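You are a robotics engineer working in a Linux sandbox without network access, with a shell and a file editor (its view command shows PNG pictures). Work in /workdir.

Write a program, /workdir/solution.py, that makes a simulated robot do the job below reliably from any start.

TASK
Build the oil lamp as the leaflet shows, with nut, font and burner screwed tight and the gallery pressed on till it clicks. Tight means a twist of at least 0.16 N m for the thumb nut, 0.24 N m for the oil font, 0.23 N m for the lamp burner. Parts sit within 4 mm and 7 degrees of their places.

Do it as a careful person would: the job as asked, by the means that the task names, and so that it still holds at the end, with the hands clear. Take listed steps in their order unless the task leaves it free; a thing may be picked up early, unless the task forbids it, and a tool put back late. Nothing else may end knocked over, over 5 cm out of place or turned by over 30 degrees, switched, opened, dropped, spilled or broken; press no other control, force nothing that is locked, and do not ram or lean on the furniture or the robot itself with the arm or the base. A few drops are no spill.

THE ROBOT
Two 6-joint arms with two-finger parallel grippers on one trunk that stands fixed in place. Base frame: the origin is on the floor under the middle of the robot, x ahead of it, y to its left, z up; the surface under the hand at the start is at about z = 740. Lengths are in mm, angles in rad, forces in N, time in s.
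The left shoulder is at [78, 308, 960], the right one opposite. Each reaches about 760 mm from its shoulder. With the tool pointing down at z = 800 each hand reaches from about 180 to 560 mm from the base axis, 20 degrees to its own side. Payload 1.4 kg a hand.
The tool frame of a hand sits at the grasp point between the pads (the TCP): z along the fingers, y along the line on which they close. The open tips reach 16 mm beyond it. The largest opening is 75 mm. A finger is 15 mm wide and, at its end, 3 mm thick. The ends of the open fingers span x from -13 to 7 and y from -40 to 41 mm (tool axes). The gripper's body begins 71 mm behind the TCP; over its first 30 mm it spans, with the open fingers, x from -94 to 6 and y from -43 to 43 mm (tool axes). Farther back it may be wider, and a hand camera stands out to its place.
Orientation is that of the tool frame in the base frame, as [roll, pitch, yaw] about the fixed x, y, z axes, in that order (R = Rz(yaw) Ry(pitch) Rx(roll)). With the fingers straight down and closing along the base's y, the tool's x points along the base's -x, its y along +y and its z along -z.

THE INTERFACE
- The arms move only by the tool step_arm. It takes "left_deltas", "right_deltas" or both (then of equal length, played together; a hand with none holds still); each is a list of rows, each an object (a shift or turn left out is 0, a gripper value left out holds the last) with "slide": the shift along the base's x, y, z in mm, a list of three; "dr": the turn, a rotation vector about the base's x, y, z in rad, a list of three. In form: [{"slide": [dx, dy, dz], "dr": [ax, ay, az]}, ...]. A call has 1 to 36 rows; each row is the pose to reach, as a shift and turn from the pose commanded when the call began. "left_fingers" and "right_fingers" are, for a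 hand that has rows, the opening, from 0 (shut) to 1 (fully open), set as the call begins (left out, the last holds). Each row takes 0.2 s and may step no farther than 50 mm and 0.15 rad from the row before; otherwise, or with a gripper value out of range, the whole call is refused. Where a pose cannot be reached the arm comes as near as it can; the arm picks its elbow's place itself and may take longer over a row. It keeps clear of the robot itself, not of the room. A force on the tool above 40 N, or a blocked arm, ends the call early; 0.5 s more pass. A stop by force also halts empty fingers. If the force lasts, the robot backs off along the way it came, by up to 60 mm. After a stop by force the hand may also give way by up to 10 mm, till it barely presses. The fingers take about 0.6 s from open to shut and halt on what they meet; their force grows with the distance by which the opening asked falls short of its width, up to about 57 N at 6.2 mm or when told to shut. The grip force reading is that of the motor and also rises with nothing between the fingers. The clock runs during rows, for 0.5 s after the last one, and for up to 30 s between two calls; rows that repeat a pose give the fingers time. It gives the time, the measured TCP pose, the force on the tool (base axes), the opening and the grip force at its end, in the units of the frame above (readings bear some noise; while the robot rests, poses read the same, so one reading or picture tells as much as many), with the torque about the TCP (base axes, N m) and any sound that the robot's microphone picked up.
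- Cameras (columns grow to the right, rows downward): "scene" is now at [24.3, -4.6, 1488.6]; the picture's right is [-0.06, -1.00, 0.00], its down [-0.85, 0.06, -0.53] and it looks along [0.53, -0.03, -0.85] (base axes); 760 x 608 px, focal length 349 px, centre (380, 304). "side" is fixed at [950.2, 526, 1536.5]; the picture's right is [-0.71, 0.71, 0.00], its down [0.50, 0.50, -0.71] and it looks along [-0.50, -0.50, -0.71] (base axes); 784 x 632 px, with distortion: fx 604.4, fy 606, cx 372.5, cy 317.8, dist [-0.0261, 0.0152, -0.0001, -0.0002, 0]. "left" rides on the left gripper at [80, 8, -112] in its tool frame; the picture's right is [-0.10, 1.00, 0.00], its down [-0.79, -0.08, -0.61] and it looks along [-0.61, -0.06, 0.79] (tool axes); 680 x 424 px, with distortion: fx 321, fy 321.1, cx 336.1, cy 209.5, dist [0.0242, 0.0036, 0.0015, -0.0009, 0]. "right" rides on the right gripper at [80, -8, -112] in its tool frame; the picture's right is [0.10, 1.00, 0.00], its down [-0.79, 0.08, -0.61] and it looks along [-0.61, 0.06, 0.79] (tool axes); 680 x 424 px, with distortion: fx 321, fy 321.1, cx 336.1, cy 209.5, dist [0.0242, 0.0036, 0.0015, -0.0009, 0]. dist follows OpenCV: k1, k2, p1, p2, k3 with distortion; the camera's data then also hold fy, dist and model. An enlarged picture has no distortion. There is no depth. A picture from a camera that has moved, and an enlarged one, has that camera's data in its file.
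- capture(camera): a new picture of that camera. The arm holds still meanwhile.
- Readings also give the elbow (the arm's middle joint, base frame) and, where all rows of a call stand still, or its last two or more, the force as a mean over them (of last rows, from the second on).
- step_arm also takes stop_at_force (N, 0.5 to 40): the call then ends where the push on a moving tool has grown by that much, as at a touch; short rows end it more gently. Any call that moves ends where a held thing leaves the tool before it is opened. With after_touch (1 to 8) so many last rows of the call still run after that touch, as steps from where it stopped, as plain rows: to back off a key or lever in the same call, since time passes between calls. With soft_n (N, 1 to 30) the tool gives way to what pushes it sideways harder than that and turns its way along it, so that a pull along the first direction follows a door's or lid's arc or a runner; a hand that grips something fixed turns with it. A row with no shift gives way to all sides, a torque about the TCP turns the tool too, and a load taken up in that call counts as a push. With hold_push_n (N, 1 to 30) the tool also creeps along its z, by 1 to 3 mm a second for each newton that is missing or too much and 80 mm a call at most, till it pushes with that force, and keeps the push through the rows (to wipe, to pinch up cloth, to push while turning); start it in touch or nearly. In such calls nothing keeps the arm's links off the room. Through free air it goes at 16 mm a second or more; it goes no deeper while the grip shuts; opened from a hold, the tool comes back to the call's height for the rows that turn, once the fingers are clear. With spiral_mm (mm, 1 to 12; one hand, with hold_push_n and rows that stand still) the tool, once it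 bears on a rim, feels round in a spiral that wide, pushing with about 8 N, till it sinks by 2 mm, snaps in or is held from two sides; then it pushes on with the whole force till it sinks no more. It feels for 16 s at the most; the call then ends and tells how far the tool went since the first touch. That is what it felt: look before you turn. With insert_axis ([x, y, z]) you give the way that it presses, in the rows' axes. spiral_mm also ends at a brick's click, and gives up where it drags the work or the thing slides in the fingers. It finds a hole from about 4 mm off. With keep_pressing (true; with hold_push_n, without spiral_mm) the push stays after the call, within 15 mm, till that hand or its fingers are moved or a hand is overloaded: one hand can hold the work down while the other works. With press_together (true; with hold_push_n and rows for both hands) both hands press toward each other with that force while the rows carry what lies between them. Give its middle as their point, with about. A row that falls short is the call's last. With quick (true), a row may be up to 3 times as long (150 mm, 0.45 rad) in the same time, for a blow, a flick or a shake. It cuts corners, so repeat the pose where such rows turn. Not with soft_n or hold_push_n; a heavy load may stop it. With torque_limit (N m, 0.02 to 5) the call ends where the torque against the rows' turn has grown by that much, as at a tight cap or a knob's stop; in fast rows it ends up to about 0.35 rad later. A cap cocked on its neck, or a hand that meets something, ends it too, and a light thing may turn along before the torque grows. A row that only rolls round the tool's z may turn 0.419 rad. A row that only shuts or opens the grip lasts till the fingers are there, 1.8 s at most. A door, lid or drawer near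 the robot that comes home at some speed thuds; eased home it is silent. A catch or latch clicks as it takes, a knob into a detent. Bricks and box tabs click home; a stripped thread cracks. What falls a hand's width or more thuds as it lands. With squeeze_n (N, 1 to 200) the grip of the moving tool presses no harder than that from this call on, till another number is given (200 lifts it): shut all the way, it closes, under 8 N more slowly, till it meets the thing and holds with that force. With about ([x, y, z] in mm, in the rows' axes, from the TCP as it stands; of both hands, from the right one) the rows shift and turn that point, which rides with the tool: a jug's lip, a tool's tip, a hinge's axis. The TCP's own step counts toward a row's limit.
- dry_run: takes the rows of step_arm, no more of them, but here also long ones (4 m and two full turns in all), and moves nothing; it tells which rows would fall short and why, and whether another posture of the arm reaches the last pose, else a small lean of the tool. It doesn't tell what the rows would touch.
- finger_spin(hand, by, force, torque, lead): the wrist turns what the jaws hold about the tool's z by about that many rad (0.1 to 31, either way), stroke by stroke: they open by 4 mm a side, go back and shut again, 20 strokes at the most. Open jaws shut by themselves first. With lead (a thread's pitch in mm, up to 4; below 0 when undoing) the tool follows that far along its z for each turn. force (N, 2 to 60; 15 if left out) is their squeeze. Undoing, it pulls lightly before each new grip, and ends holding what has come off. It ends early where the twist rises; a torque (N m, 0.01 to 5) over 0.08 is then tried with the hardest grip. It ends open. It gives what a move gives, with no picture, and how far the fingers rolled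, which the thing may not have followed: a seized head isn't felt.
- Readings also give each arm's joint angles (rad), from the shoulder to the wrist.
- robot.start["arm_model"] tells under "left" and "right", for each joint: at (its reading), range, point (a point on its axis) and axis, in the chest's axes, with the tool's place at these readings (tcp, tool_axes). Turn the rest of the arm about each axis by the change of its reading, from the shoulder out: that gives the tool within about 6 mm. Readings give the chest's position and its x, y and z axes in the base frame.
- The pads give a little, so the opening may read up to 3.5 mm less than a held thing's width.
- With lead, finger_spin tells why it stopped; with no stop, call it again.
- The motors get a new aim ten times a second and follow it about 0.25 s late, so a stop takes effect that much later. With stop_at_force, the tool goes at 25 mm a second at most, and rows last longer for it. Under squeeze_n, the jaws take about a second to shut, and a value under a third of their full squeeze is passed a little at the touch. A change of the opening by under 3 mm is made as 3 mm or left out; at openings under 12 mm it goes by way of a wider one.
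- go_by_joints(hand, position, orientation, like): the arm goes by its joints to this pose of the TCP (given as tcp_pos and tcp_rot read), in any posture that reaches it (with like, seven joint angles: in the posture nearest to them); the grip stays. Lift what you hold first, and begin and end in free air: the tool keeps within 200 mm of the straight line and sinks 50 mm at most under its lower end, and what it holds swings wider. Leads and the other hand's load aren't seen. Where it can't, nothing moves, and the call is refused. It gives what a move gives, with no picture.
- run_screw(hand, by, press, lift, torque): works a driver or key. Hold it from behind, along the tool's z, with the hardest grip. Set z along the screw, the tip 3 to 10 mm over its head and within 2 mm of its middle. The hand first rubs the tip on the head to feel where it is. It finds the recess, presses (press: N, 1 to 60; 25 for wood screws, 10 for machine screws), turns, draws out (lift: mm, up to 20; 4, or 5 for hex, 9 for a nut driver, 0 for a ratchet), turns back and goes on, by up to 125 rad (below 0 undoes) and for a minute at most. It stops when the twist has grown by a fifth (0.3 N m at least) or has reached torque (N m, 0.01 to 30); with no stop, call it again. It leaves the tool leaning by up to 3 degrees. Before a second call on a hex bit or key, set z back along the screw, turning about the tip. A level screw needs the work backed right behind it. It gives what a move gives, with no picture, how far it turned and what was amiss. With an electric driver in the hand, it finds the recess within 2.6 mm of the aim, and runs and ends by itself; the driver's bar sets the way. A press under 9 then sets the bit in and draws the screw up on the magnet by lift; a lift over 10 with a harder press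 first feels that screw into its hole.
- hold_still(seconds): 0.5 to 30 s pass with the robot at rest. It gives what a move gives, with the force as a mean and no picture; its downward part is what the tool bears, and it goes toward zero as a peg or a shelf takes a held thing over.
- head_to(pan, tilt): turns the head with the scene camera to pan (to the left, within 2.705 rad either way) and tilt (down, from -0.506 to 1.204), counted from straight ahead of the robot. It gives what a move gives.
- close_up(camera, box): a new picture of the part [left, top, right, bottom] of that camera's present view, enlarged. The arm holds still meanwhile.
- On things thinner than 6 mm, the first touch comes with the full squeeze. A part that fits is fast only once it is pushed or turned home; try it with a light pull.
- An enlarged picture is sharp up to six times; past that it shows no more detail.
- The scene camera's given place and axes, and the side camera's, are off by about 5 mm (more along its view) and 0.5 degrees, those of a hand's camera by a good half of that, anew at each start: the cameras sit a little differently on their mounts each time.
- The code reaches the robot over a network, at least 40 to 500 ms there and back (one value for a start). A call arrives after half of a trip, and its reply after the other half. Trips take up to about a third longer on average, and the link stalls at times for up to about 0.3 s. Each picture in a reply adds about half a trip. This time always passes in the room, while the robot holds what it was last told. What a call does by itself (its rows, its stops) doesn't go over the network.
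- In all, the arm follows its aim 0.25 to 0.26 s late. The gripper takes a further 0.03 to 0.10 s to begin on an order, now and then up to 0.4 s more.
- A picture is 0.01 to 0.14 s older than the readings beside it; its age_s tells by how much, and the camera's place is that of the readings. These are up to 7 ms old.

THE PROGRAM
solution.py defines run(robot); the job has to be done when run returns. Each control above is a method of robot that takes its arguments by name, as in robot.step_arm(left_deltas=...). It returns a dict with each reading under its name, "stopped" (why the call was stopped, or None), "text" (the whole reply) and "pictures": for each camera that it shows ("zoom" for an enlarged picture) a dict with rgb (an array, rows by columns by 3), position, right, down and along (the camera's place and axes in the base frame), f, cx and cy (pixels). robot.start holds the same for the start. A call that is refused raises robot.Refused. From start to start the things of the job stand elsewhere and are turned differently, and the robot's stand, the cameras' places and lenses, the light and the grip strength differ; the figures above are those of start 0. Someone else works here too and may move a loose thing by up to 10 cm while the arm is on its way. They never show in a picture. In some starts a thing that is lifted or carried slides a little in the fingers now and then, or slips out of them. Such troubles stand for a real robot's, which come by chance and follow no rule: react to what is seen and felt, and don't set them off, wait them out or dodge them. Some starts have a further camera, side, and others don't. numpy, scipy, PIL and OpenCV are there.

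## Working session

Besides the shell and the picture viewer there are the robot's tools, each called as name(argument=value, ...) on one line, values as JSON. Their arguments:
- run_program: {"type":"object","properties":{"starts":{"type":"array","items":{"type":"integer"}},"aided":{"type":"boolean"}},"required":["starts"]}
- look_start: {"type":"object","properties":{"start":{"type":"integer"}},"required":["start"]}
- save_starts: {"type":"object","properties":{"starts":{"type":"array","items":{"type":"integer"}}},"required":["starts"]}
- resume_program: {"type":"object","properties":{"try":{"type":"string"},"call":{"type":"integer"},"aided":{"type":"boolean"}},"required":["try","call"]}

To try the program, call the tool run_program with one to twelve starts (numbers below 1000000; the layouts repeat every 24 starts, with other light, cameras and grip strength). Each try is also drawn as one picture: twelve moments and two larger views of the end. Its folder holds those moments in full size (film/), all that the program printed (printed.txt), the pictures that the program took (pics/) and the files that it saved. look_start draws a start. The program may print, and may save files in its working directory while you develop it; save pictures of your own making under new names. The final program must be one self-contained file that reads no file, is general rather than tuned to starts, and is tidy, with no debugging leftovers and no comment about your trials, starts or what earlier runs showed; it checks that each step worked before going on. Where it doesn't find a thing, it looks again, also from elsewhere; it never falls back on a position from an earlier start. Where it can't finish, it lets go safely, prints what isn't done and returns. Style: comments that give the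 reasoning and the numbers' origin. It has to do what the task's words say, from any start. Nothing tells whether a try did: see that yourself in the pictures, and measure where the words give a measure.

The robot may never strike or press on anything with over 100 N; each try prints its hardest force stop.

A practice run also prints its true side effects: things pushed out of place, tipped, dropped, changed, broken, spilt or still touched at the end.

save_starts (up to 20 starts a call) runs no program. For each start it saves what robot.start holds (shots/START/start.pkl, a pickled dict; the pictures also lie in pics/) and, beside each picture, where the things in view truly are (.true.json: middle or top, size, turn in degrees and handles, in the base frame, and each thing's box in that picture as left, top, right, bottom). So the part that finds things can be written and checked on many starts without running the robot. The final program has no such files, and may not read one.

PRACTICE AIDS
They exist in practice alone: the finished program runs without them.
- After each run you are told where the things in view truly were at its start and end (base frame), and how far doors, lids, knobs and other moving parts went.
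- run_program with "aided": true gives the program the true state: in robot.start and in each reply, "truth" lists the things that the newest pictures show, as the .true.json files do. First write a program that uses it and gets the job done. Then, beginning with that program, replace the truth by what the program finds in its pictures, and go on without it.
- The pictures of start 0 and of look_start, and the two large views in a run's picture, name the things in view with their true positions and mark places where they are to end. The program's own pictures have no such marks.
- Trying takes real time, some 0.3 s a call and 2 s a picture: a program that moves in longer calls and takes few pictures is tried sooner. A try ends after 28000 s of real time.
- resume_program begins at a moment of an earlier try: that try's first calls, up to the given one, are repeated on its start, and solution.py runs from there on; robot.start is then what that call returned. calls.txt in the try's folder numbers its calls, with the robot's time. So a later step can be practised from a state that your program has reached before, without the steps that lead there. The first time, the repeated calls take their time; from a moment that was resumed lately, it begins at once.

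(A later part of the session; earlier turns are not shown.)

```bash
cd /workdir; cat src/a_job.py
```

```text
# ---------------------------------------------------------------------------- the job

PITCH = 1.25        # mm a turn, measured on the nut
SEATED = 0.12       # N m over the running friction, which wavers by 0.08: the part has met its seat
SLIPPING = 10       # steps of 0.1 rad on the seat; the twist grows by 0.025 to 0.14 N m in each


class Job:
    def __init__(self, robot):
        self.rig = Rig(robot)
        self.world = self.rig.world
        self.scout, self.planner = Scout(self.rig), Planner(self.rig)
        self.felt = []      # the torques that were read while the latest part was turned

    # ------------------------------------------------------------------------ taking and leaving

    def take(self, name, goal_for, depth=0):
        """Grips a part so that it can be put at its goal, and gives the hand. Where that can't be
        done at once, it first moves what is in the way, or sets the part down more handily."""
        world, planner = self.world, self.planner
        for _ in range(5):
            if name not in world.local:
                raise Trouble(f'the {name} is not to be found')
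            plan = planner.plan(name, goal_for)
            if plan is None and PARTS[name].reversible and tilt_of(world.pose(name)) > 1:
                world.turn_over(name)
                plan = planner.plan(name, goal_for)
            if plan is not None:
                self.pick(name, plan)
                return plan.hand
            blocker = planner.blocker(name, goal_for) if depth < 3 else None
            if blocker is None and goal_for != planner.on_lamp:
                break
            self.move_aside(blocker or name, depth + 1)
        raise Trouble(f'no hand can get at the {name}')

    def fetch(self, name, goal_for, depth=0):
        """Takes a part and lifts it clear, from the table or off the lamp."""
        hand = self.take(name, goal_for, depth)
        self.lift(hand)
        self.scout.check_hold(hand)
        return hand

    def lift(self, hand):
        world, name = self.world, self.rig.held(hand)
        rise = TABLE + LIFT - apply(world.pose(name), PARTS[name].skin[:, :3])[:, 2].min()
        if norm(world.on_lamp(name)[:2, 3]) < 30 and tilt_of(world.pose(name)) < 0.5:
            rise = world.lamp_top() + OVER - world.on_lamp(name)[2, 3]
        elif norm(world.on_lamp(name)[:2, 3]) < PARTS['base'].radius:
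            rise += 20
        if rise > 0:
            self.rig.glide(hand, up(rise) @ world.pose(hand), pace=8)

    def move_aside(self, name, depth=0):
        self.set_down(self.fetch(name, self.planner.on_table, depth), self.planner.on_table)

    def pick(self, name, plan):
        rig, world, hand, grip = self.rig, self.world, plan.hand, plan.grip

        def aim(height):
            return up(height) @ world.pose(name) @ plan.hold

        rig.park(OTHER[hand])
        rig.travel(hand, rig.reading_for(hand, aim(plan.rise)), grip.opening)
        world.jostle(name, 4)
        self.scout.check(hand, name)
        rig.settle(hand, aim(plan.rise), grip.point, 3, tries=2)
        rig.glide(hand, aim(12))
        world.jostle(name, 1)
        self.scout.check(hand, name, close=True)
        self.grasp(hand, name, grip, aim(0))
        # Shutting centres the part between the pads.
        tool, T = world.pose(hand), world.pose(name)
        aside = (apply(T @ plan.hold, grip.point) - tool[:3, 3]) @ tool[:3, 1]
        world.put(name, shift(-aside * tool[:3, 1]) @ T, hand, tilt=0.04, turn=0.03)

    def grasp(self, hand, name, grip, tool):
        self.rig.settle(hand, tool, grip.point, 0.9)
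        self.rig.fingers(hand, 0, PARTS[name].squeeze)
        if self.rig.reply[hand + '_grasp_force'] < 0.7 * min(PARTS[name].squeeze, 30):      # still shutting
            self.rig.call('hold_still', seconds=1)
        # The pads give, so the opening reads up to 3.5 mm less than the width.
        if not -5 < self.world.width[hand] - grip.width < 3:
            raise Trouble(f'the fingers did not close on the {name}')

    def release(self, hand):
        """Takes the arm's push off before the fingers open, so that it doesn't spring."""
        self.rig.follow(hand, [self.world.q[hand]] * 2)
        self.rig.fingers(hand, self.world.width[hand] + 17)

    def holding_at(self, hand, T):
        """The tool's pose that brings the held part to T."""
        return T @ despun(inv(self.world.local[self.rig.held(hand)]))

    def set_down(self, hand, goal_for, blind=False):
        rig, world, name = self.rig, self.world, self.rig.held(hand)
        part, T = PARTS[name], self.planner.place_for(hand, goal_for)
        if name == 'base':
            rig.hop(hand, self.holding_at(hand, T), LIFT)
        else:
            rig.travel(hand, rig.reading_for(hand, self.holding_at(hand, up(LIFT) @ T)))
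            if not blind:
                self.scout.check(hand)
                self.scout.check_hold(hand)
            rig.settle(hand, self.holding_at(hand, up(6) @ T), world.local[name][:3, 3], 2, tries=3)
            rig.glide(hand, self.holding_at(hand, up(-1.5) @ T), pace=2)
        upright = tilt_of(T) < 0.01
        now = level(world.pose(name)) if upright else world.pose(name)
        world.put(name, part.lying(now[:3, :3], apply(now, part.mass_centre)[:2]))
        self.release(hand)
        world.jostle(name, 2.5)
        rig.back_off(hand)
        if upright and not blind:
            self.scout.check(hand, name)
        else:
            world.forget(name)
            self.scout.survey()

    # ------------------------------------------------------------------------ putting on

    def watch(self, hand, height, tool):
        """Has the idle hand look at a height of the lamp, clear of the other's way to a pose."""
        self.rig.travel(OTHER[hand], self.planner.watch_postures(OTHER[hand], self.world.on_axis(height), tool), 75)
        self.world.jostle('base', 1.5)
        self.scout.check(OTHER[hand])

    def look_twice(self, hand, name, height):
        """Views a height of the lamp with both hands' cameras. The part must show in one, and so
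        must the lamp."""
        radius = 45 + 0.8 * PARTS[name].radius
        results = [self.rig.look(camera, self.world.on_axis(height), radius) for camera in (OTHER[hand], hand)]
        shown = {key for shares in results for key, share in shares.items() if share > SEEN}
        if name not in shown or not (shown - {name}) & {'base', *self.world.borne_by('base')}:
            raise Trouble(f'the {name} and the lamp are not where they should be')

    def bring_near(self, hand, tool):
        """Carries a part low over the table up to the lamp, so that it can't fall far on the way."""
        rig, world, name = self.rig, self.world, self.rig.held(hand)
        way = (world.middle(name) - world.on_axis(0)) * [1, 1, 0]
        beside = PARTS['base'].radius + PARTS[name].radius + 30
        if norm(way) > beside + 60:
            foot = (tool @ world.local[name])[2, 3] - TABLE
            space = rig.space(hand)
            postures = space.readings(shift(beside * unit(way)) @ up(np.array([40, 70, 110]) - foot) @ tool)
            free = in_range(postures) & (space.clearance(postures, rig.balls(hand), 20) >= 20)
            if free.any():
                rig.travel(hand, postures[free.argmax()])

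    def put_on(self, hand, name):
        rig, world, part = self.rig, self.world, PARTS[name]
        goal = inv(world.pose('base')) @ self.planner.place_for(hand, self.planner.on_lamp)
        top, lowest = world.lamp_top(), goal[2, 3]

        def at(height):
            return self.holding_at(hand, world.pose('base') @ up(height) @ spin(yaw_of(goal)))

        def line_up(height, within):
            self.look_twice(hand, name, height + 5)
            rig.settle(hand, at(height), world.local[name][:3, 3], within)

        self.bring_near(hand, at(top))
        self.scout.check('scene')
        rig.travel(hand, rig.reading_for(hand, at(top + OVER)))
        self.watch(hand, part.mouth, at(lowest))
        self.scout.check_hold(hand)
        if top > part.mouth + 5:        # it has to pass over what stands in the middle
            line_up(top + 4, 1.5)
        else:
            self.look_twice(hand, name, top + 10)
        rig.glide(hand, at(part.mouth + 5), pace=8)
        # The arm is soft, so 6 mm down is only a light touch if the part has missed.
        for _ in range(6):
            line_up(part.mouth + 2, 0.6)
            rig.glide(hand, at(part.mouth - 6), pace=2)
            world.loosen(name, tilt=0.02, side=0.5, axial=1.5)
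            world.jostle('base', 0.5)
            self.look_twice(hand, name, part.mouth)
            place = world.on_lamp(name)[:3, 3]
            if place[2] < part.mouth - 2 and norm(place[:2]) < 2.5 + 0.03 * part.radius:
                break
            rig.glide(hand, up(part.mouth + 5 - place[2]) @ world.pose(hand), pace=4)
            world.loosen(name, tilt=0.02, side=0.5, axial=1)
        else:
            raise Trouble(f'the {name} does not go on')
        self.lower(hand, name, at, lowest)
        world.put(name, world.pose('base') @ up(part.rest) @ spin(yaw_of(world.on_lamp(name))), 'base',
                  tilt=0.02, turn=0.05, side=0.5, axial=2.5)
        if part.twist:      # a first stroke catches the thread, so that it stands fast
            self.felt = []
            self.turn(hand, name, 1.55)
        self.release(hand)
        rig.back_off(hand)
        self.inspect(hand, name)

    def lower(self, hand, name, at, lowest):
        """Leads a part down in short legs. Where it catches, as on the end of the rod's thread,
        it is wiggled under a light push, more widely each time."""
        rig, world = self.rig, self.world
        angles = np.linspace(0, np.pi, 19)[1:]
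        petals = np.sin(3 * angles)[:, None] * rz(angles)[..., 0]
        height, width = world.on_lamp(name)[2, 3], 2
        while height > lowest + 4 and width < 6:
            goal = max(height - 20, lowest - 3)
            rig.glide(hand, at(goal), pace=5)
            height = world.on_lamp(name)[2, 3]
            if height > goal + 7:
                rig.follow(hand, [rig.reading_for(hand, tool) for tool in shift(width * petals) @ at(height - 3)])
                width += 1
        rig.glide(hand, at(lowest - 3), pace=2)

    def inspect(self, hand, name):
        """Sees from the side where a part that has been let go is on the lamp."""
        rig, world, part = self.rig, self.world, PARTS[name]
        world.jostle('base', 1)
        view = rig.picture(OTHER[hand], world.middle(name), 70 + 0.5 * part.radius)
        shares = [world.observe(view), self.scout.close_look(hand, name)]
        if max(share.get(name, 0) for share in shares) < SEEN:
            height = (part.seat + world.lamp_top()) / 2
            self.watch(hand, height, world.pose(hand))
            if not self.scout.find_on_lamp(name, rig.picture(OTHER[hand], world.on_axis(height), 120)):
                raise Trouble(f'the {name} is not on the lamp')

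    def sits(self, name, height):
        """The task allows 4 mm and 7 degrees; sight is good to about 1 mm and 1.5 degrees."""
        if self.world.parent.get(name) != 'base':
            return False
        T = self.world.on_lamp(name)
        return T[2, 3] < height + 3 and norm(T[:2, 3]) < 3 and tilt_of(T) < 5.5 * DEG

    # ------------------------------------------------------------------------ screwing and pressing

    def twist(self):
        """The latest torque less the friction of joints and thread. That shows in the first 30
        readings, or 9 rad, as the shortest thread runs free for 19."""
        return self.felt[-1] - np.median(self.felt[:30]) if self.felt else 0

    def turn(self, hand, name, most=4.0):
        """Turns the gripped part clockwise as far as the hand has room, and tells if it got tight.
        Two readings must be 40 % over the twist that is asked; if the fingers slip, the mean of
        five must reach it. A push of 4 N catches the thread and keeps the base from turning."""
        rig, world, part = self.rig, self.world, PARTS[name]
        lamp, space = world.pose('base'), rig.space(hand, [name])
        start = inv(lamp) @ world.pose(hand)
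        angles = np.arange(0.1, most, 0.1)
        tools = lamp @ up(-PITCH * angles / (2 * np.pi)) @ spin(-angles) @ start
        free = space.room(np.array([tools, up(25) @ tools]), hand_balls(world, hand, world.width[hand] + 8)) > 0
        free[:2] = True
        path = [world.reading_for(hand, tool) for tool in tools[np.cumprod(free) > 0]]
        twists, tight = [], False
        while path and len(twists) < SLIPPING and not tight:
            rows = 1 if self.twist() > SEATED else 3
            rig.follow(hand, path[:rows], 4, part.grips[0].point)
            path = path[rows:]
            self.felt.append(rig.reply[hand + '_ft_torque'][2])
            twists = [*twists, self.twist()] if self.twist() > SEATED else []
            tight = (len(twists) > 1 and min(twists[-2:]) > 1.4 * part.twist
                     or len(twists) == SLIPPING and np.mean(twists[-5:]) > part.twist)
        angle = (azimuth_of(start) - azimuth_of(inv(lamp) @ world.pose(hand)) + 0.5) % (2 * np.pi) - 0.5
        sunk = np.clip(world.local[name][2, 3] - part.seat, 0, PITCH * max(angle, 0) / (2 * np.pi))
        world.put(name, world.pose(name) @ up(-sunk) @ spin(-angle), 'base', tilt=0.005, turn=0.12, side=0.3, axial=0.7)
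        return tight

    def screw(self, name):
        """Runs a part down stroke by stroke till it is tight."""
        rig, world, part = self.rig, self.world, PARTS[name]
        grip = part.grips[0]
        hand, tilt, azimuths = self.planner.strokes(name)
        clear = 17 if part.trim else 3      # the open fingers have to pass over the burner's knob

        def aim(azimuth, height=0):
            return up(height) @ grip.tool(world.pose(name), azimuth, tilt)

        def start():
            return azimuths[np.argmax(trim_gaps(part, inv(world.pose(name)) @ aim(azimuths), grip.width) > 5)]

        rig.park(OTHER[hand])
        rig.travel(hand, rig.reading_for(hand, aim(start(), 25)), grip.opening)
        for _ in range(30):
            world.jostle('base', 1.5)
            self.scout.check(hand, name)
            azimuth = start()
            rig.glide(hand, aim(azimuth, clear))
            self.grasp(hand, name, grip, aim(azimuth))
            tight = self.turn(hand, name)
            self.release(hand)
            if tight:
                break
            now = azimuths.mean() + wrap(azimuth_of(world.pose(hand)) - azimuths.mean())
            rig.glide(hand, aim(now, clear))
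            arc = np.linspace(now, start(), int(abs(start() - now) / 0.13) + 2)[1:]
            rig.follow(hand, [rig.reading_for(hand, tool) for tool in aim(arc, clear)])
        else:
            raise Trouble(f'the {name} does not get tight')
        rig.back_off(hand)
        self.watch(hand, part.seat, world.pose(hand))
        world.loosen(name, axial=2)
        self.inspect(hand, name)
        if not self.sits(name, part.seat):
            raise Trouble(f'the {name} jams short of its seat')

    def press(self, name):
        """Presses the gallery home with both fingertips on its floor, either side of the wick.
        A grip on its wall would slide before it clicks."""
        rig, world = self.rig, self.world
        azimuths, tilts = grid(SPINS, np.array([25, 30, 35, 40]) * DEG).T
        R = lean(azimuths, tilts)
        # The tips are set so far ahead that the leaning fingers are midway between the walls.
        holds = pose(R, [0, 0, 8] + rz(azimuths)[..., 0] * (tilts[:, None] - 0.6) * 17 - R @ TIPS)
        merits = {hand: rig.space(hand, [OTHER[hand], name, 'wick', 'burner'])
                  .merit(world.pose(name) @ holds, hand_balls(world, hand, 23), (0, 34)) - 15 * tilts
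                  + self.planner.whim(len(holds)) / 3 for hand in SIDE}
        hand = max(SIDE, key=lambda hand: merits[hand].max())

        def at(height):
            return world.pose(name) @ up(height) @ holds[merits[hand].argmax()]

        rig.park(OTHER[hand])
        rig.travel(hand, rig.reading_for(hand, at(34)), 23)
        self.watch(hand, PARTS[name].mouth, at(0))
        self.look_twice(hand, name, PARTS[name].mouth)
        rig.settle(hand, at(20), TIPS, 0.8)
        rig.glide(hand, at(-3), pace=4)
        touching, force = world.q[hand], 0
        while force < 32 and not rig.clicked:       # the shoulder's motor gives no more
            rig.follow(hand, [touching] * 4, push=force + np.arange(1, 5))
            force += 4
        rig.follow(hand, [touching] * 8, push=np.linspace(force, 0, 8))
        rig.glide(hand, at(32), pace=8)
        self.inspect(hand, name)
        if not rig.clicked:
            raise Trouble(f'the {name} does not click')

    # ------------------------------------------------------------------------ step by step

    def prepare(self):
        """Learns the arms' errors and brings the base to its site."""
        world, planner = self.world, self.planner
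        for hand in SIDE:
            if hand not in self.rig.calibrated:
                self.scout.calibrate(hand)
                self.rig.calibrated.add(hand)
        if self.scout.lost():
            self.scout.survey()
        if 'base' not in world.local:
            raise Trouble('the base is not to be found')

    def site_base(self):
        planner = self.planner
        planner.choose_site()
        if norm(planner.lane[1] - planner.lane[0]) > 1:
            for name in planner.in_lane(planner.lane):
                if PARTS[name].seat:
                    self.move_aside(name)
            self.set_down(self.take('base', planner.on_site), planner.on_site)
        planner.lane = np.array([self.world.pose('base')[:2, 3]] * 2)

    def add(self, name):
        part = PARTS[name]
        if not self.sits(name, part.rest):
            self.rig.clicked = False
            self.scout.check('scene')
            self.put_on(self.fetch(name, self.planner.on_lamp), name)
            if not self.sits(name, part.rest):
                raise Trouble(f'the {name} does not sit right')
        if part.twist:
            self.screw(name)
        if name == 'gallery' and not self.rig.clicked:
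            self.press(name)

    def free_hands(self):
        """Sets down what the hands hold, and draws them clear."""
        rig = self.rig
        for hand in SIDE:
            if rig.held(hand) == 'base':
                self.set_down(hand, self.planner.on_site, blind=True)
            elif rig.held(hand):
                self.lift(hand)
                self.set_down(hand, self.planner.on_table, blind=True)
            elif not rig.parked(hand):
                self.release(hand)
                rig.back_off(hand)

    def attempt(self, step, *arguments):
        """Does a step. After any trouble it frees the hands, looks over the table and tries again."""
        for self.planner.failures in range(8):
            try:
                if self.planner.failures:
                    self.free_hands()
                    self.scout.survey()
                step(*arguments)
                return True
            except Trouble as trouble:
                print(f'Trouble: {trouble}.')
        return False

    def finish(self):
        self.free_hands()
        for hand in SIDE:
            self.rig.park(hand)

    def build(self):
        """Gives the parts that are not done."""
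        self.scout.begin()
        if not (self.attempt(self.prepare) and self.attempt(self.site_base)):
            return ORDER
        for k, name in enumerate(ORDER):
            if not self.attempt(self.add, name):
                return ORDER[k:]
            print(f'The {name} is on.')
        return []


def run(robot):
    job = Job(robot)
    left = job.build()
    job.attempt(job.finish)
    print('Not done: ' + ', '.join(left) + '.' if left else 'The lamp is built.')
```

```bash
cd /workdir; cat src/5_finder.py src/3_vision.py
```

```text
# ---------------------------------------------------------------------------- looking for things

def tints(view):
    """Log red / green, log blue / green and log brightness of each pixel."""
    L = np.log(cv2.GaussianBlur(view.rgb, (0, 0), 1).astype(np.float32) + 8)
    return np.dstack([L[..., 0] - L[..., 1], L[..., 2] - L[..., 1], L.mean(2)])


def colour_masks(tint):
    """From tints taken against the table's, which rids them of light and colour cast. The bounds
    enclose what the materials measured under many lights. Steel and glass show the table's blue."""
    red, blue, bright = np.moveaxis(tint, 2, 0)
    return {'blue': np.hypot(red, blue) < 0.14,
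            'pale': (np.hypot(red - 0.21, blue + 0.2) < 0.17) & (bright > -0.7),
            'dark': (np.hypot(red - 0.12, blue + 0.1) < 0.22) & (bright < -0.3),
            'brass': (blue < -0.35) & (red > 0) & (red < -0.6 * blue),
            'copper': (blue < -0.15) & (red > np.maximum(0.35, -0.7 * blue)),
            'green': (blue < -0.1) & (red < -0.03),
            'wood': (np.hypot(red - 0.38, blue + 0.5) < 0.17) & (bright > -0.4)}


class Table:
    """The rectangle of the blue table top, as the head sees it."""

    def __init__(self, view):
        xs, ys = np.arange(100, 1200, 5.0), np.arange(-900, 1000, 5.0)
        xy = grid(xs, ys)
        X = apply(inv(view.stated), joined(xy, TABLE))
        tint = view.sample(tints(view), X)
        ahead = (np.abs(xy - [500, 0]) < [150, 350]).all(1)
        tint -= np.median(tint[ahead], 0)
        # Halfway between the table's blue and grey, which lies 0.4 lower on this scale.
        blue = (view.inside(X) & (tint[:, 1] - tint[:, 0] > -0.2)).reshape(len(xs), -1).astype(np.uint8)
        labels = cv2.connectedComponents(cv2.morphologyEx(blue, cv2.MORPH_OPEN, np.ones((5, 5))))[1].ravel()
        top = xy[labels == np.bincount(labels[ahead & (labels > 0)]).argmax()]
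        middle, sides, angle = cv2.minAreaRect(top.astype(np.float32))
        quarters = round(angle / 90)
        self.T = pose(rz((angle - 90 * quarters) * DEG), [*middle, TABLE])
        self.half = np.roll(sides, quarters) / 2

    def margin(self, xy):
        """How far points lie within the edges."""
        return (self.half - np.abs((xy - self.T[:2, 3]) @ self.T[:2, :2])).min(-1)

    def points(self, step, margin=0.0):
        """A grid over the part of it that an arm can reach."""
        xy = grid(*[np.linspace(margin - h, h - margin, int(2 * (h - margin) / step) + 2) for h in self.half])
        xy = xy @ self.T[:2, :2].T + self.T[:2, 3]
        return xy[np.minimum(distance('left', xy), distance('right', xy)) < 800]


def best_shift(view, eye, pieces, T, axes, reaches, maps=None, others=()):
    """Slides a thing from T along two axes of the room, to where it lies best on edges."""
    outline = Outline(view, pieces, inv(eye) @ T, others, most=50)
    if len(outline) < FEWEST_POINTS:
        return 0, T
    step = 2.5 * outline.X[:, 2].mean() / view.f[0]         # the width of a ridge in the edge maps
    shifts = grid(*[np.linspace(-r, r, 2 * int(r / step) + 1) for r in reaches]) @ axes
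    score = outline.scan(shifts @ eye[:3, :3], maps)
    return score.max(), shift(shifts[score.argmax()]) @ T


def distinct(candidates, count):
    """The best few of some (score, pose, ...) that differ in place or tilt, without their scores."""
    kept = []
    for score, T, *rest in sorted(candidates, key=lambda candidate: -candidate[0]):
        if score < 0.12 or len(kept) == count:
            break
        if all(norm(T[:3, 3] - U[:3, 3]) > 10 or T[:3, 2] @ U[:3, 2] < 0.9 for U, *_ in kept):
            kept.append((T, *rest))
    return kept


def turns_at(part, tilt):
    """A part at a tilt, toward all sides."""
    return list(rz(np.arange(0, 2 * np.pi, part.turn_step / max(np.sin(tilt), 1e-3))) @ ry(tilt))


def turns_of(part, fallen):
    """The ways in which a part may be turned: upright, or also in each way that it can lie."""
    step = part.turn_step
    if part is PARTS['leaflet']:        # it faces the robot
        return list(rz(np.arange(-0.5, 0.5, step / 2)))
    turns = list(rz(np.arange(0, part.period, step))) if part.period and not part.trim else [rz(0)]
    if fallen and part.seat:
        for tilt in sorted({part.resting_tilt(k * DEG) for k in range(0, 91 if part.reversible else 181, 2)} - {0}):
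            turns += turns_at(part, tilt)
    return turns


class Search:
    """Looks in one picture for things whose places are not known."""

    def __init__(self, world, table, view):
        self.world, self.table, self.view = world, table, view
        self.eye = world.eye(view)
        self.back = inv(self.eye)

    @cached_property
    def colours(self):
        xy = self.table.points(15, 30)
        X = apply(self.back, joined(xy, TABLE))
        X = X[self.view.inside(X)]
        X = X[unhidden(X, self.screens())]
        tint = tints(self.view)
        return colour_masks(tint - (np.median(self.view.sample(tint, X), 0) if len(X) else 0))

    def screens(self):
        return [piece for pieces in self.world.screens(self.view).values() for piece in pieces]

    def unexplained(self):
        """The pixels that show no known thing. The base is left in, as things may lie on it."""
        mask = np.ones(self.view.size[::-1], np.uint8)
        for name in [name for name in self.world.local if name != 'base' and not PARTS[name].glass]:
            X = apply(self.back @ self.world.pose(name), PARTS[name].skin[:, :3])
            X = X[self.view.inside(X, -20)]
            for uv, depth in zip(np.round(self.view.project(X)).astype(int).tolist(), X[:, 2]):
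                cv2.circle(mask, uv, round(0.7 * PARTS[name].spacing * self.view.f[0] / depth), 0, -1)
        return mask

    def painted(self, part):
        return np.any([self.colours[colour] for colour in part.colours], 0)

    def clues(self, part, depth, free):
        """A coarse view, with its free pixels in a part's colours and the edges next to those."""
        view = self.view.coarse(part, depth)
        paint, free = [cv2.resize(mask, view.size.tolist(), interpolation=cv2.INTER_NEAREST)
                       for mask in (self.painted(part) * free, free)]
        return view, paint, view.edge_maps * (cv2.dilate(paint, np.ones((7, 7))) * free)

    def candidates(self, name, fallen, cells, size, free):
        """The likeliest poses of a part within some square cells of the table."""
        part = PARTS[name]
        view, paint, maps = self.clues(part, np.median(apply(self.back, joined(cells, TABLE))[:, 2]), free)
        floors = [(xy, TABLE) for xy in cells]
        if fallen and 'base' in self.world.local:
            plate = self.world.pose('base')[:2, 3]
            floors += [(xy, TABLE + 20) for xy in cells if norm(xy - plate) < 70 + size / 2]
        turns, found = turns_of(part, fallen), []
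        for xy, floor in floors:
            span = np.array([-1, 1]) * (size / 2 + part.reach)
            box = grid(xy[0] + span, xy[1] + span, [floor, floor + part.height])
            uv = view.project(apply(self.back, box)).clip(0, view.size).astype(int)
            (left, top), (right, bottom) = uv.min(0), uv.max(0)
            scale = view.f[0] / norm(self.eye[:3, 3] - [*xy, floor])
            if paint[top:bottom, left:right].sum() > 0.2 * (part.radius * scale) ** 2:
                found += [(*best_shift(view, self.eye, part.body, part.lying(R, xy, floor), EYE[:2, :3],
                                       [0.55 * size] * 2, maps), self, floor) for R in turns]
        return found

    def lodged(self, name, point, within):
        """Looks near a point for a part that may lean or hang on something, and so be turned anyhow.
        Gives the best quality and pose."""
        part, ray, depth = PARTS[name], unit(point - self.eye[:3, 3]), apply(self.back, point)[2]
        view, _, maps = self.clues(part, depth, np.ones(self.view.size[::-1], np.uint8))
        step = part.turn_step * depth       # along the ray, this moves the ends as far as a step of turn
        rough = [best_shift(view, self.eye, part.body, pose(R, point + k * step * ray - R @ part.middle),
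                            self.eye[:3, :2].T, [within] * 2, maps)
                 for tilt in np.arange(0, 1.64 if part.reversible else 3.2, part.turn_step) for R in turns_at(part, tilt)
                 for k in range(-round(within / step), round(within / step) + 1)]
        fits = [self.polish(name, T) for T, in distinct(rough, 25)]
        return max([(self.quality(name, T), T) for T in fits], key=lambda fit: fit[0], default=(0, None))

    def polish(self, name, T, floor=None):
        """Fits a part, which may lie on a floor, to the edges near it."""
        part, screens = PARTS[name], self.screens()
        free = slice(2 if floor and abs(T[2, 2]) > 0.999 else 0, 5 if floor else 6)
        coarse = self.view.coarse(part, (self.back @ T)[2, 3])
        for view, tolerance in [(coarse, 2.5), (coarse, 1.5)] + [(self.view, t) for t in TOLERANCES[1:]]:
            outline = Outline(view, part.body, self.back @ T, screens)
            if len(outline) < FEWEST_POINTS:
                break
            _, information, pull = outline.match(tolerance)
            centre = apply(T, part.mass_centre)
            B = np.linalg.solve(twists(T[:3, 3], self.eye[:3, :3]), twists(centre))[:, free]
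            damping = np.diag(np.repeat([100, 0.04], 3)[free])      # 0.1 rad and 5 mm a step
            x = np.zeros(6)
            x[free] = np.linalg.solve(B.T @ information @ B + damping, B.T @ pull)
            R, centre = rot(x[:3]) @ T[:3, :3], centre + x[3:]
            T = part.lying(R, centre[:2], floor) if floor else pose(R, centre - R @ part.mass_centre)
        return T

    def turn_trim(self, name, T):
        """Turns a part about its axis till its spokes or its knob lie on edges."""
        part = PARTS[name]

        def fit(angle):
            seen = self.back @ T @ spin(angle)
            outline = Outline(self.view, part.trim, seen, placed(part.body, seen))
            return outline.scan(np.zeros((1, 3)))[0] * min(len(outline), 25) if len(outline) else 0

        return T @ spin(max(np.arange(0, part.period, 3 * DEG), key=fit)) if part.trim else T

    def quality(self, name, T):
        """From 0 to 1: the share of the outline that lies on edges, cut down if little of the
        part shows or if it has the wrong colour."""
        part, screens, seen = PARTS[name], self.screens(), self.back @ T
        outline = Outline(self.view, part.body, seen, screens)
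        X, normal = apply(seen, part.skin[:, :3]), part.skin[:, 3:] @ seen[:3, :3].T
        X = (X + 0.2 * normal)[(unit(X) * normal).sum(1) < -0.3]
        X = X[unhidden(X, placed(part.pieces, seen))]
        shown = self.view.inside(X) & unhidden(X, screens)
        if len(outline) < FEWEST_POINTS or not shown.any():
            return 0
        painted = self.view.sample(self.painted(part), X[shown]).mean()
        return outline.match(1.3)[0] * min(1, painted / 0.7) * min(1, shown.mean() / 0.6)


def find(world, table, views, names, fallen=False, near=None, within=0, least=0.55):
    """Looks for things on the table, all over it or within so many mm of a point, and enters those
    that it finds in the world. Gives their qualities."""
    searches = [Search(world, table, view) for view in views]
    # Within a cell this size, a thing is seen from nearly the same side.
    size = 0.13 * (searches[0].eye[2, 3] - TABLE)
    cells = table.points(size, size / 2)
    if near is not None:
        cells = cells[norm(cells - near[:2]) < within + size]
    X = joined(cells, TABLE + 20)
    off_centre = np.array([np.abs(s.view.project(apply(s.back, X)) / s.view.size - 0.5).max(1) for s in searches])
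    shares = [cells[(off_centre.argmin(0) == k) & (off_centre[k] < 0.5)] for k in range(len(searches))]
    found = {}
    # A small or faint outline can fit a detail of a large thing, so those have the first claim.
    # The last round tries many more places for what is still missing.
    large = [name for name in names if PARTS[name].reach > 20 and not PARTS[name].glass]
    for wanted, tries in ((large, 4), (names, 4), (names, 15)):
        masks, shortlist = [search.unexplained() for search in searches], []
        for name in [name for name in wanted if name not in found]:
            rough = [candidate for search, share, mask in zip(searches, shares, masks) if len(share)
                     for candidate in search.candidates(name, fallen, share, size, mask)]
            for T, search, floor in distinct(rough, tries * (3 if fallen else 1)):
                T = search.polish(name, T, floor)
                shortlist.append((search.quality(name, T), name, T, search))
        shortlist.sort(key=lambda entry: -entry[0] * PARTS[entry[1]].reach ** 0.3)
        for quality, name, T, search in shortlist:
            if name not in found and quality > least and search.quality(name, T) > least:
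                found[name] = quality, search
                flat = abs(T[2, 2]) > 0.999
                world.put(name, search.turn_trim(name, T), turn=0.1, tilt=0 if flat else 0.1)
                world.stray(name, 15, 0.2 if flat else 2)
    for search in searches:
        world.observe(search.view, [name for name in found if found[name][1] is search])
    return {name: quality for name, (quality, _) in found.items()}


# ---------------------------------------------------------------------------- pictures

class View:
    """One picture, free of distortion, with the pose that the robot states for its camera."""

    def __init__(self, camera, stated, f, c, rgb):
        self.camera, self.stated, self.f, self.c, self.rgb = camera, stated, f, c, rgb
        self.size = np.array(rgb.shape[1::-1])
        self.smaller = {}

    @classmethod
    def of(cls, camera, picture):
        axes = np.array([picture['right'], picture['down'], picture['along']]).T
        f = np.array([picture['f'], picture.get('fy', picture['f'])])
        c = np.array([picture['cx'], picture['cy']]) - 0.5      # pixel 0 spans 0 to 1
        rgb = np.ascontiguousarray(picture['rgb'])
        if 'dist' in picture:
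            rgb = cv2.undistort(rgb, np.array([[f[0], 0, c[0]], [0, f[1], c[1]], [0, 0, 1]]),
                                np.array(picture['dist'], float))
        return cls(camera, pose(Rotation.from_matrix(axes).as_matrix(), picture['position']), f, c, rgb)

    def coarse(self, part, depth):
        """A copy so small that a search may turn a part that far off in steps of its turn_step:
        its ends then move by 3.6 pixels, about the width of an edge."""
        level = round(np.log(part.reach * part.turn_step * self.f[0] / max(depth, 60) / 3.6) / np.log(1.5))
        if level > 0 and level not in self.smaller:
            size = (self.size / 1.5 ** level).astype(int)
            scale = size / self.size
            self.smaller[level] = View(self.camera, self.stated, self.f * scale, (self.c + 0.5) * scale - 0.5,
                                       cv2.resize(self.rgb, size.tolist(), interpolation=cv2.INTER_AREA))
        return self.smaller.get(level, self)

    def project(self, X):
        return X[..., :2] / np.maximum(X[..., 2:], 1) * self.f + self.c

    def inside(self, X, border=4):
        uv = self.project(X)
        return (X[..., 2] > 20) & ((uv > border) & (uv < self.size - 1 - border)).all(-1)

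    def sample(self, image, X):
        u, v = np.round(self.project(X)).astype(int).clip(0, self.size - 1).T
        return image[v, u]

    @cached_property
    def gradient(self):
        """Of the logarithm, so that shade doesn't weaken an edge, in units of the grain."""
        image = cv2.GaussianBlur(np.log(self.rgb.astype(np.float32) + 40), (0, 0), 0.9)
        gx, gy = cv2.Sobel(image, -1, 1, 0, scale=1 / 8), cv2.Sobel(image, -1, 0, 1, scale=1 / 8)
        grain = max(float(np.median(norm(gx[::3, ::3]))), 0.002)
        return gx / grain, gy / grain

    @cached_property
    def edge_maps(self):
        """For 12 directions, how surely an edge faces that way, from 0 to 1, a little spread."""
        gx, gy = self.gradient
        xx, xy, yy = (gx * gx).sum(2), (gx * gy).sum(2), (gy * gy).sum(2)
        maps = []
        for a in np.arange(12) * np.pi / 12:
            c, s = float(np.cos(a)), float(np.sin(a))
            share = (c * c * xx + 2 * c * s * xy + s * s * yy) / (xx + yy + 9)
            maps.append(cv2.GaussianBlur(np.square(np.square(share)), (0, 0), 1.3))
        maps = np.array(maps)
        maps[:, [0, -1]] = maps[:, :, [0, -1]] = 0
        return maps


def unhidden(X, pieces):
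    """Which of the points no piece hides; all in the camera's frame."""
    seen = np.ones(len(X), bool)
    for shape, T in pieces:
        centre = apply(T, shape.centre)
        near = seen & (norm(np.cross(unit(X), centre)) < shape.reach)
        if near.any():
            back = inv(T)
            seen[near] = ~shape.hides(apply(back, X[near]), back[:3, 3])
    return seen


def placed(pieces, T):
    return [(shape, T @ P) for shape, P in pieces]


class Outline:
    """The lines of some pieces that a view should show: points X in the camera's frame, and the
    lines' normals in the picture. The thing is at T, and others may hide it."""

    def __init__(self, view, pieces, T, others=(), most=150):
        self.view, self.T = view, T
        pieces = placed(pieces, T)
        spacing = 4 * max(norm(T[:3, 3]), 60) / view.f[0]      # 4 pixels
        found = []
        for shape, P in pieces:
            X, tangent, normal = shape.edges(inv(P)[:3, 3], spacing)
            found.append((apply(P, X), tangent @ P[:3, :3].T, normal @ P[:3, :3].T))
        X, tangent, normal = [np.vstack(column) for column in zip(*found)]
        keep = np.flatnonzero(view.inside(X))
        keep = keep[::len(keep) // (2 * most) + 1]
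        keep = keep[unhidden(X[keep] + 0.15 * normal[keep], pieces + list(others))]
        self.X = X[keep]
        self.uv = view.project(self.X)
        run = unit(view.project(self.X + 0.05 * tangent[keep]) - self.uv)
        self.normal = np.c_[run[:, 1], -run[:, 0]]

    def __len__(self):
        return len(self.X)

    def scan(self, shifts, maps=None):
        """How well the outline lies on edges after each of many shifts in space."""
        maps = self.view.edge_maps if maps is None else maps
        width, height = self.view.size
        X, shifts = self.X.astype(np.float32), shifts.astype(np.float32)
        scale = 1 / np.maximum(X[:, 2] + shifts[:, 2:], 1)
        u, v = [((X[:, k] + shifts[:, k, None]) * scale * float(self.view.f[k]) + float(self.view.c[k] + 0.5))
                .clip(0, self.view.size[k] - 1).astype(np.int32) for k in (0, 1)]
        facing = np.round(np.arctan2(self.normal[:, 1], self.normal[:, 0]) * 12 / np.pi).astype(int) % 12
        return maps.take((facing * height + v) * width + u).mean(1)

    def slopes(self, X, normal):
        """Pixels along the normals per nudge of the thing."""
        a = normal * self.view.f / X[:, 2:]
        g = np.c_[a, -(a * X[:, :2]).sum(1) / X[:, 2]]
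        return np.c_[np.cross(X - self.T[:3, 3], g), g]

    def match(self, tolerance):
        """Pairs each point with the edge across it, within about so many pixels. Gives the share
        of points that have one, and the normal equations of the nudge that lays them on it."""
        tolerance = max(tolerance, 0.12 * self.view.f[0] / norm(self.T[:3, 3]))     # the profiles' error
        reach = np.ceil(2.2 * tolerance) + 1
        offsets = np.arange(-reach, reach + 1)
        at = (self.uv[:, None] + offsets[:, None] * self.normal[:, None]).astype(np.float32)
        gx, gy = [cv2.remap(g, at[..., 0], at[..., 1], cv2.INTER_LINEAR) for g in self.view.gradient]
        nx, ny = self.normal[:, 0, None, None], self.normal[:, 1, None, None]
        across, askew = norm(gx * nx + gy * ny), norm(gy * nx - gx * ny)[:, 1:-1]
        left, mid, right = across[:, :-2], across[:, 1:-1], across[:, 2:]
        peak = (mid > left) & (mid >= right) & (mid > 2.2) & (askew < 0.45 * mid + 0.7)
        vertex = offsets[1:-1] + 0.5 * (left - right) / np.minimum(left - 2 * mid + right, -1e-6)
        miss = np.where(peak, vertex, 0)
        weight = peak * mid / (mid + 4) * np.exp(-0.5 * (miss / tolerance) ** 2)
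        best = np.arange(len(self)), weight.argmax(1)
        miss, weight = miss[best], weight[best]
        # Neighbours err alike, so an outline counts as 60 points at the most.
        A = self.slopes(self.X, self.normal)
        weighted = A.T * weight / (max(0.6, tolerance / 2) ** 2 * max(1, len(self) / 60))
        return (weight > 0.25).mean(), weighted @ A, weighted @ miss


TOLERANCES = (5, 3.5, 2.5, 1.8, 1.3, 1.0)       # pixels, from a rough start to a close fit
FEWEST_POINTS = 14
SEEN = 0.5      # a thing in its place has 0.7 to 0.95 of its outline on edges, a chance fit under 0.4


def fitting(shares):
    return sum(share > SEEN for share in shares.values())
```

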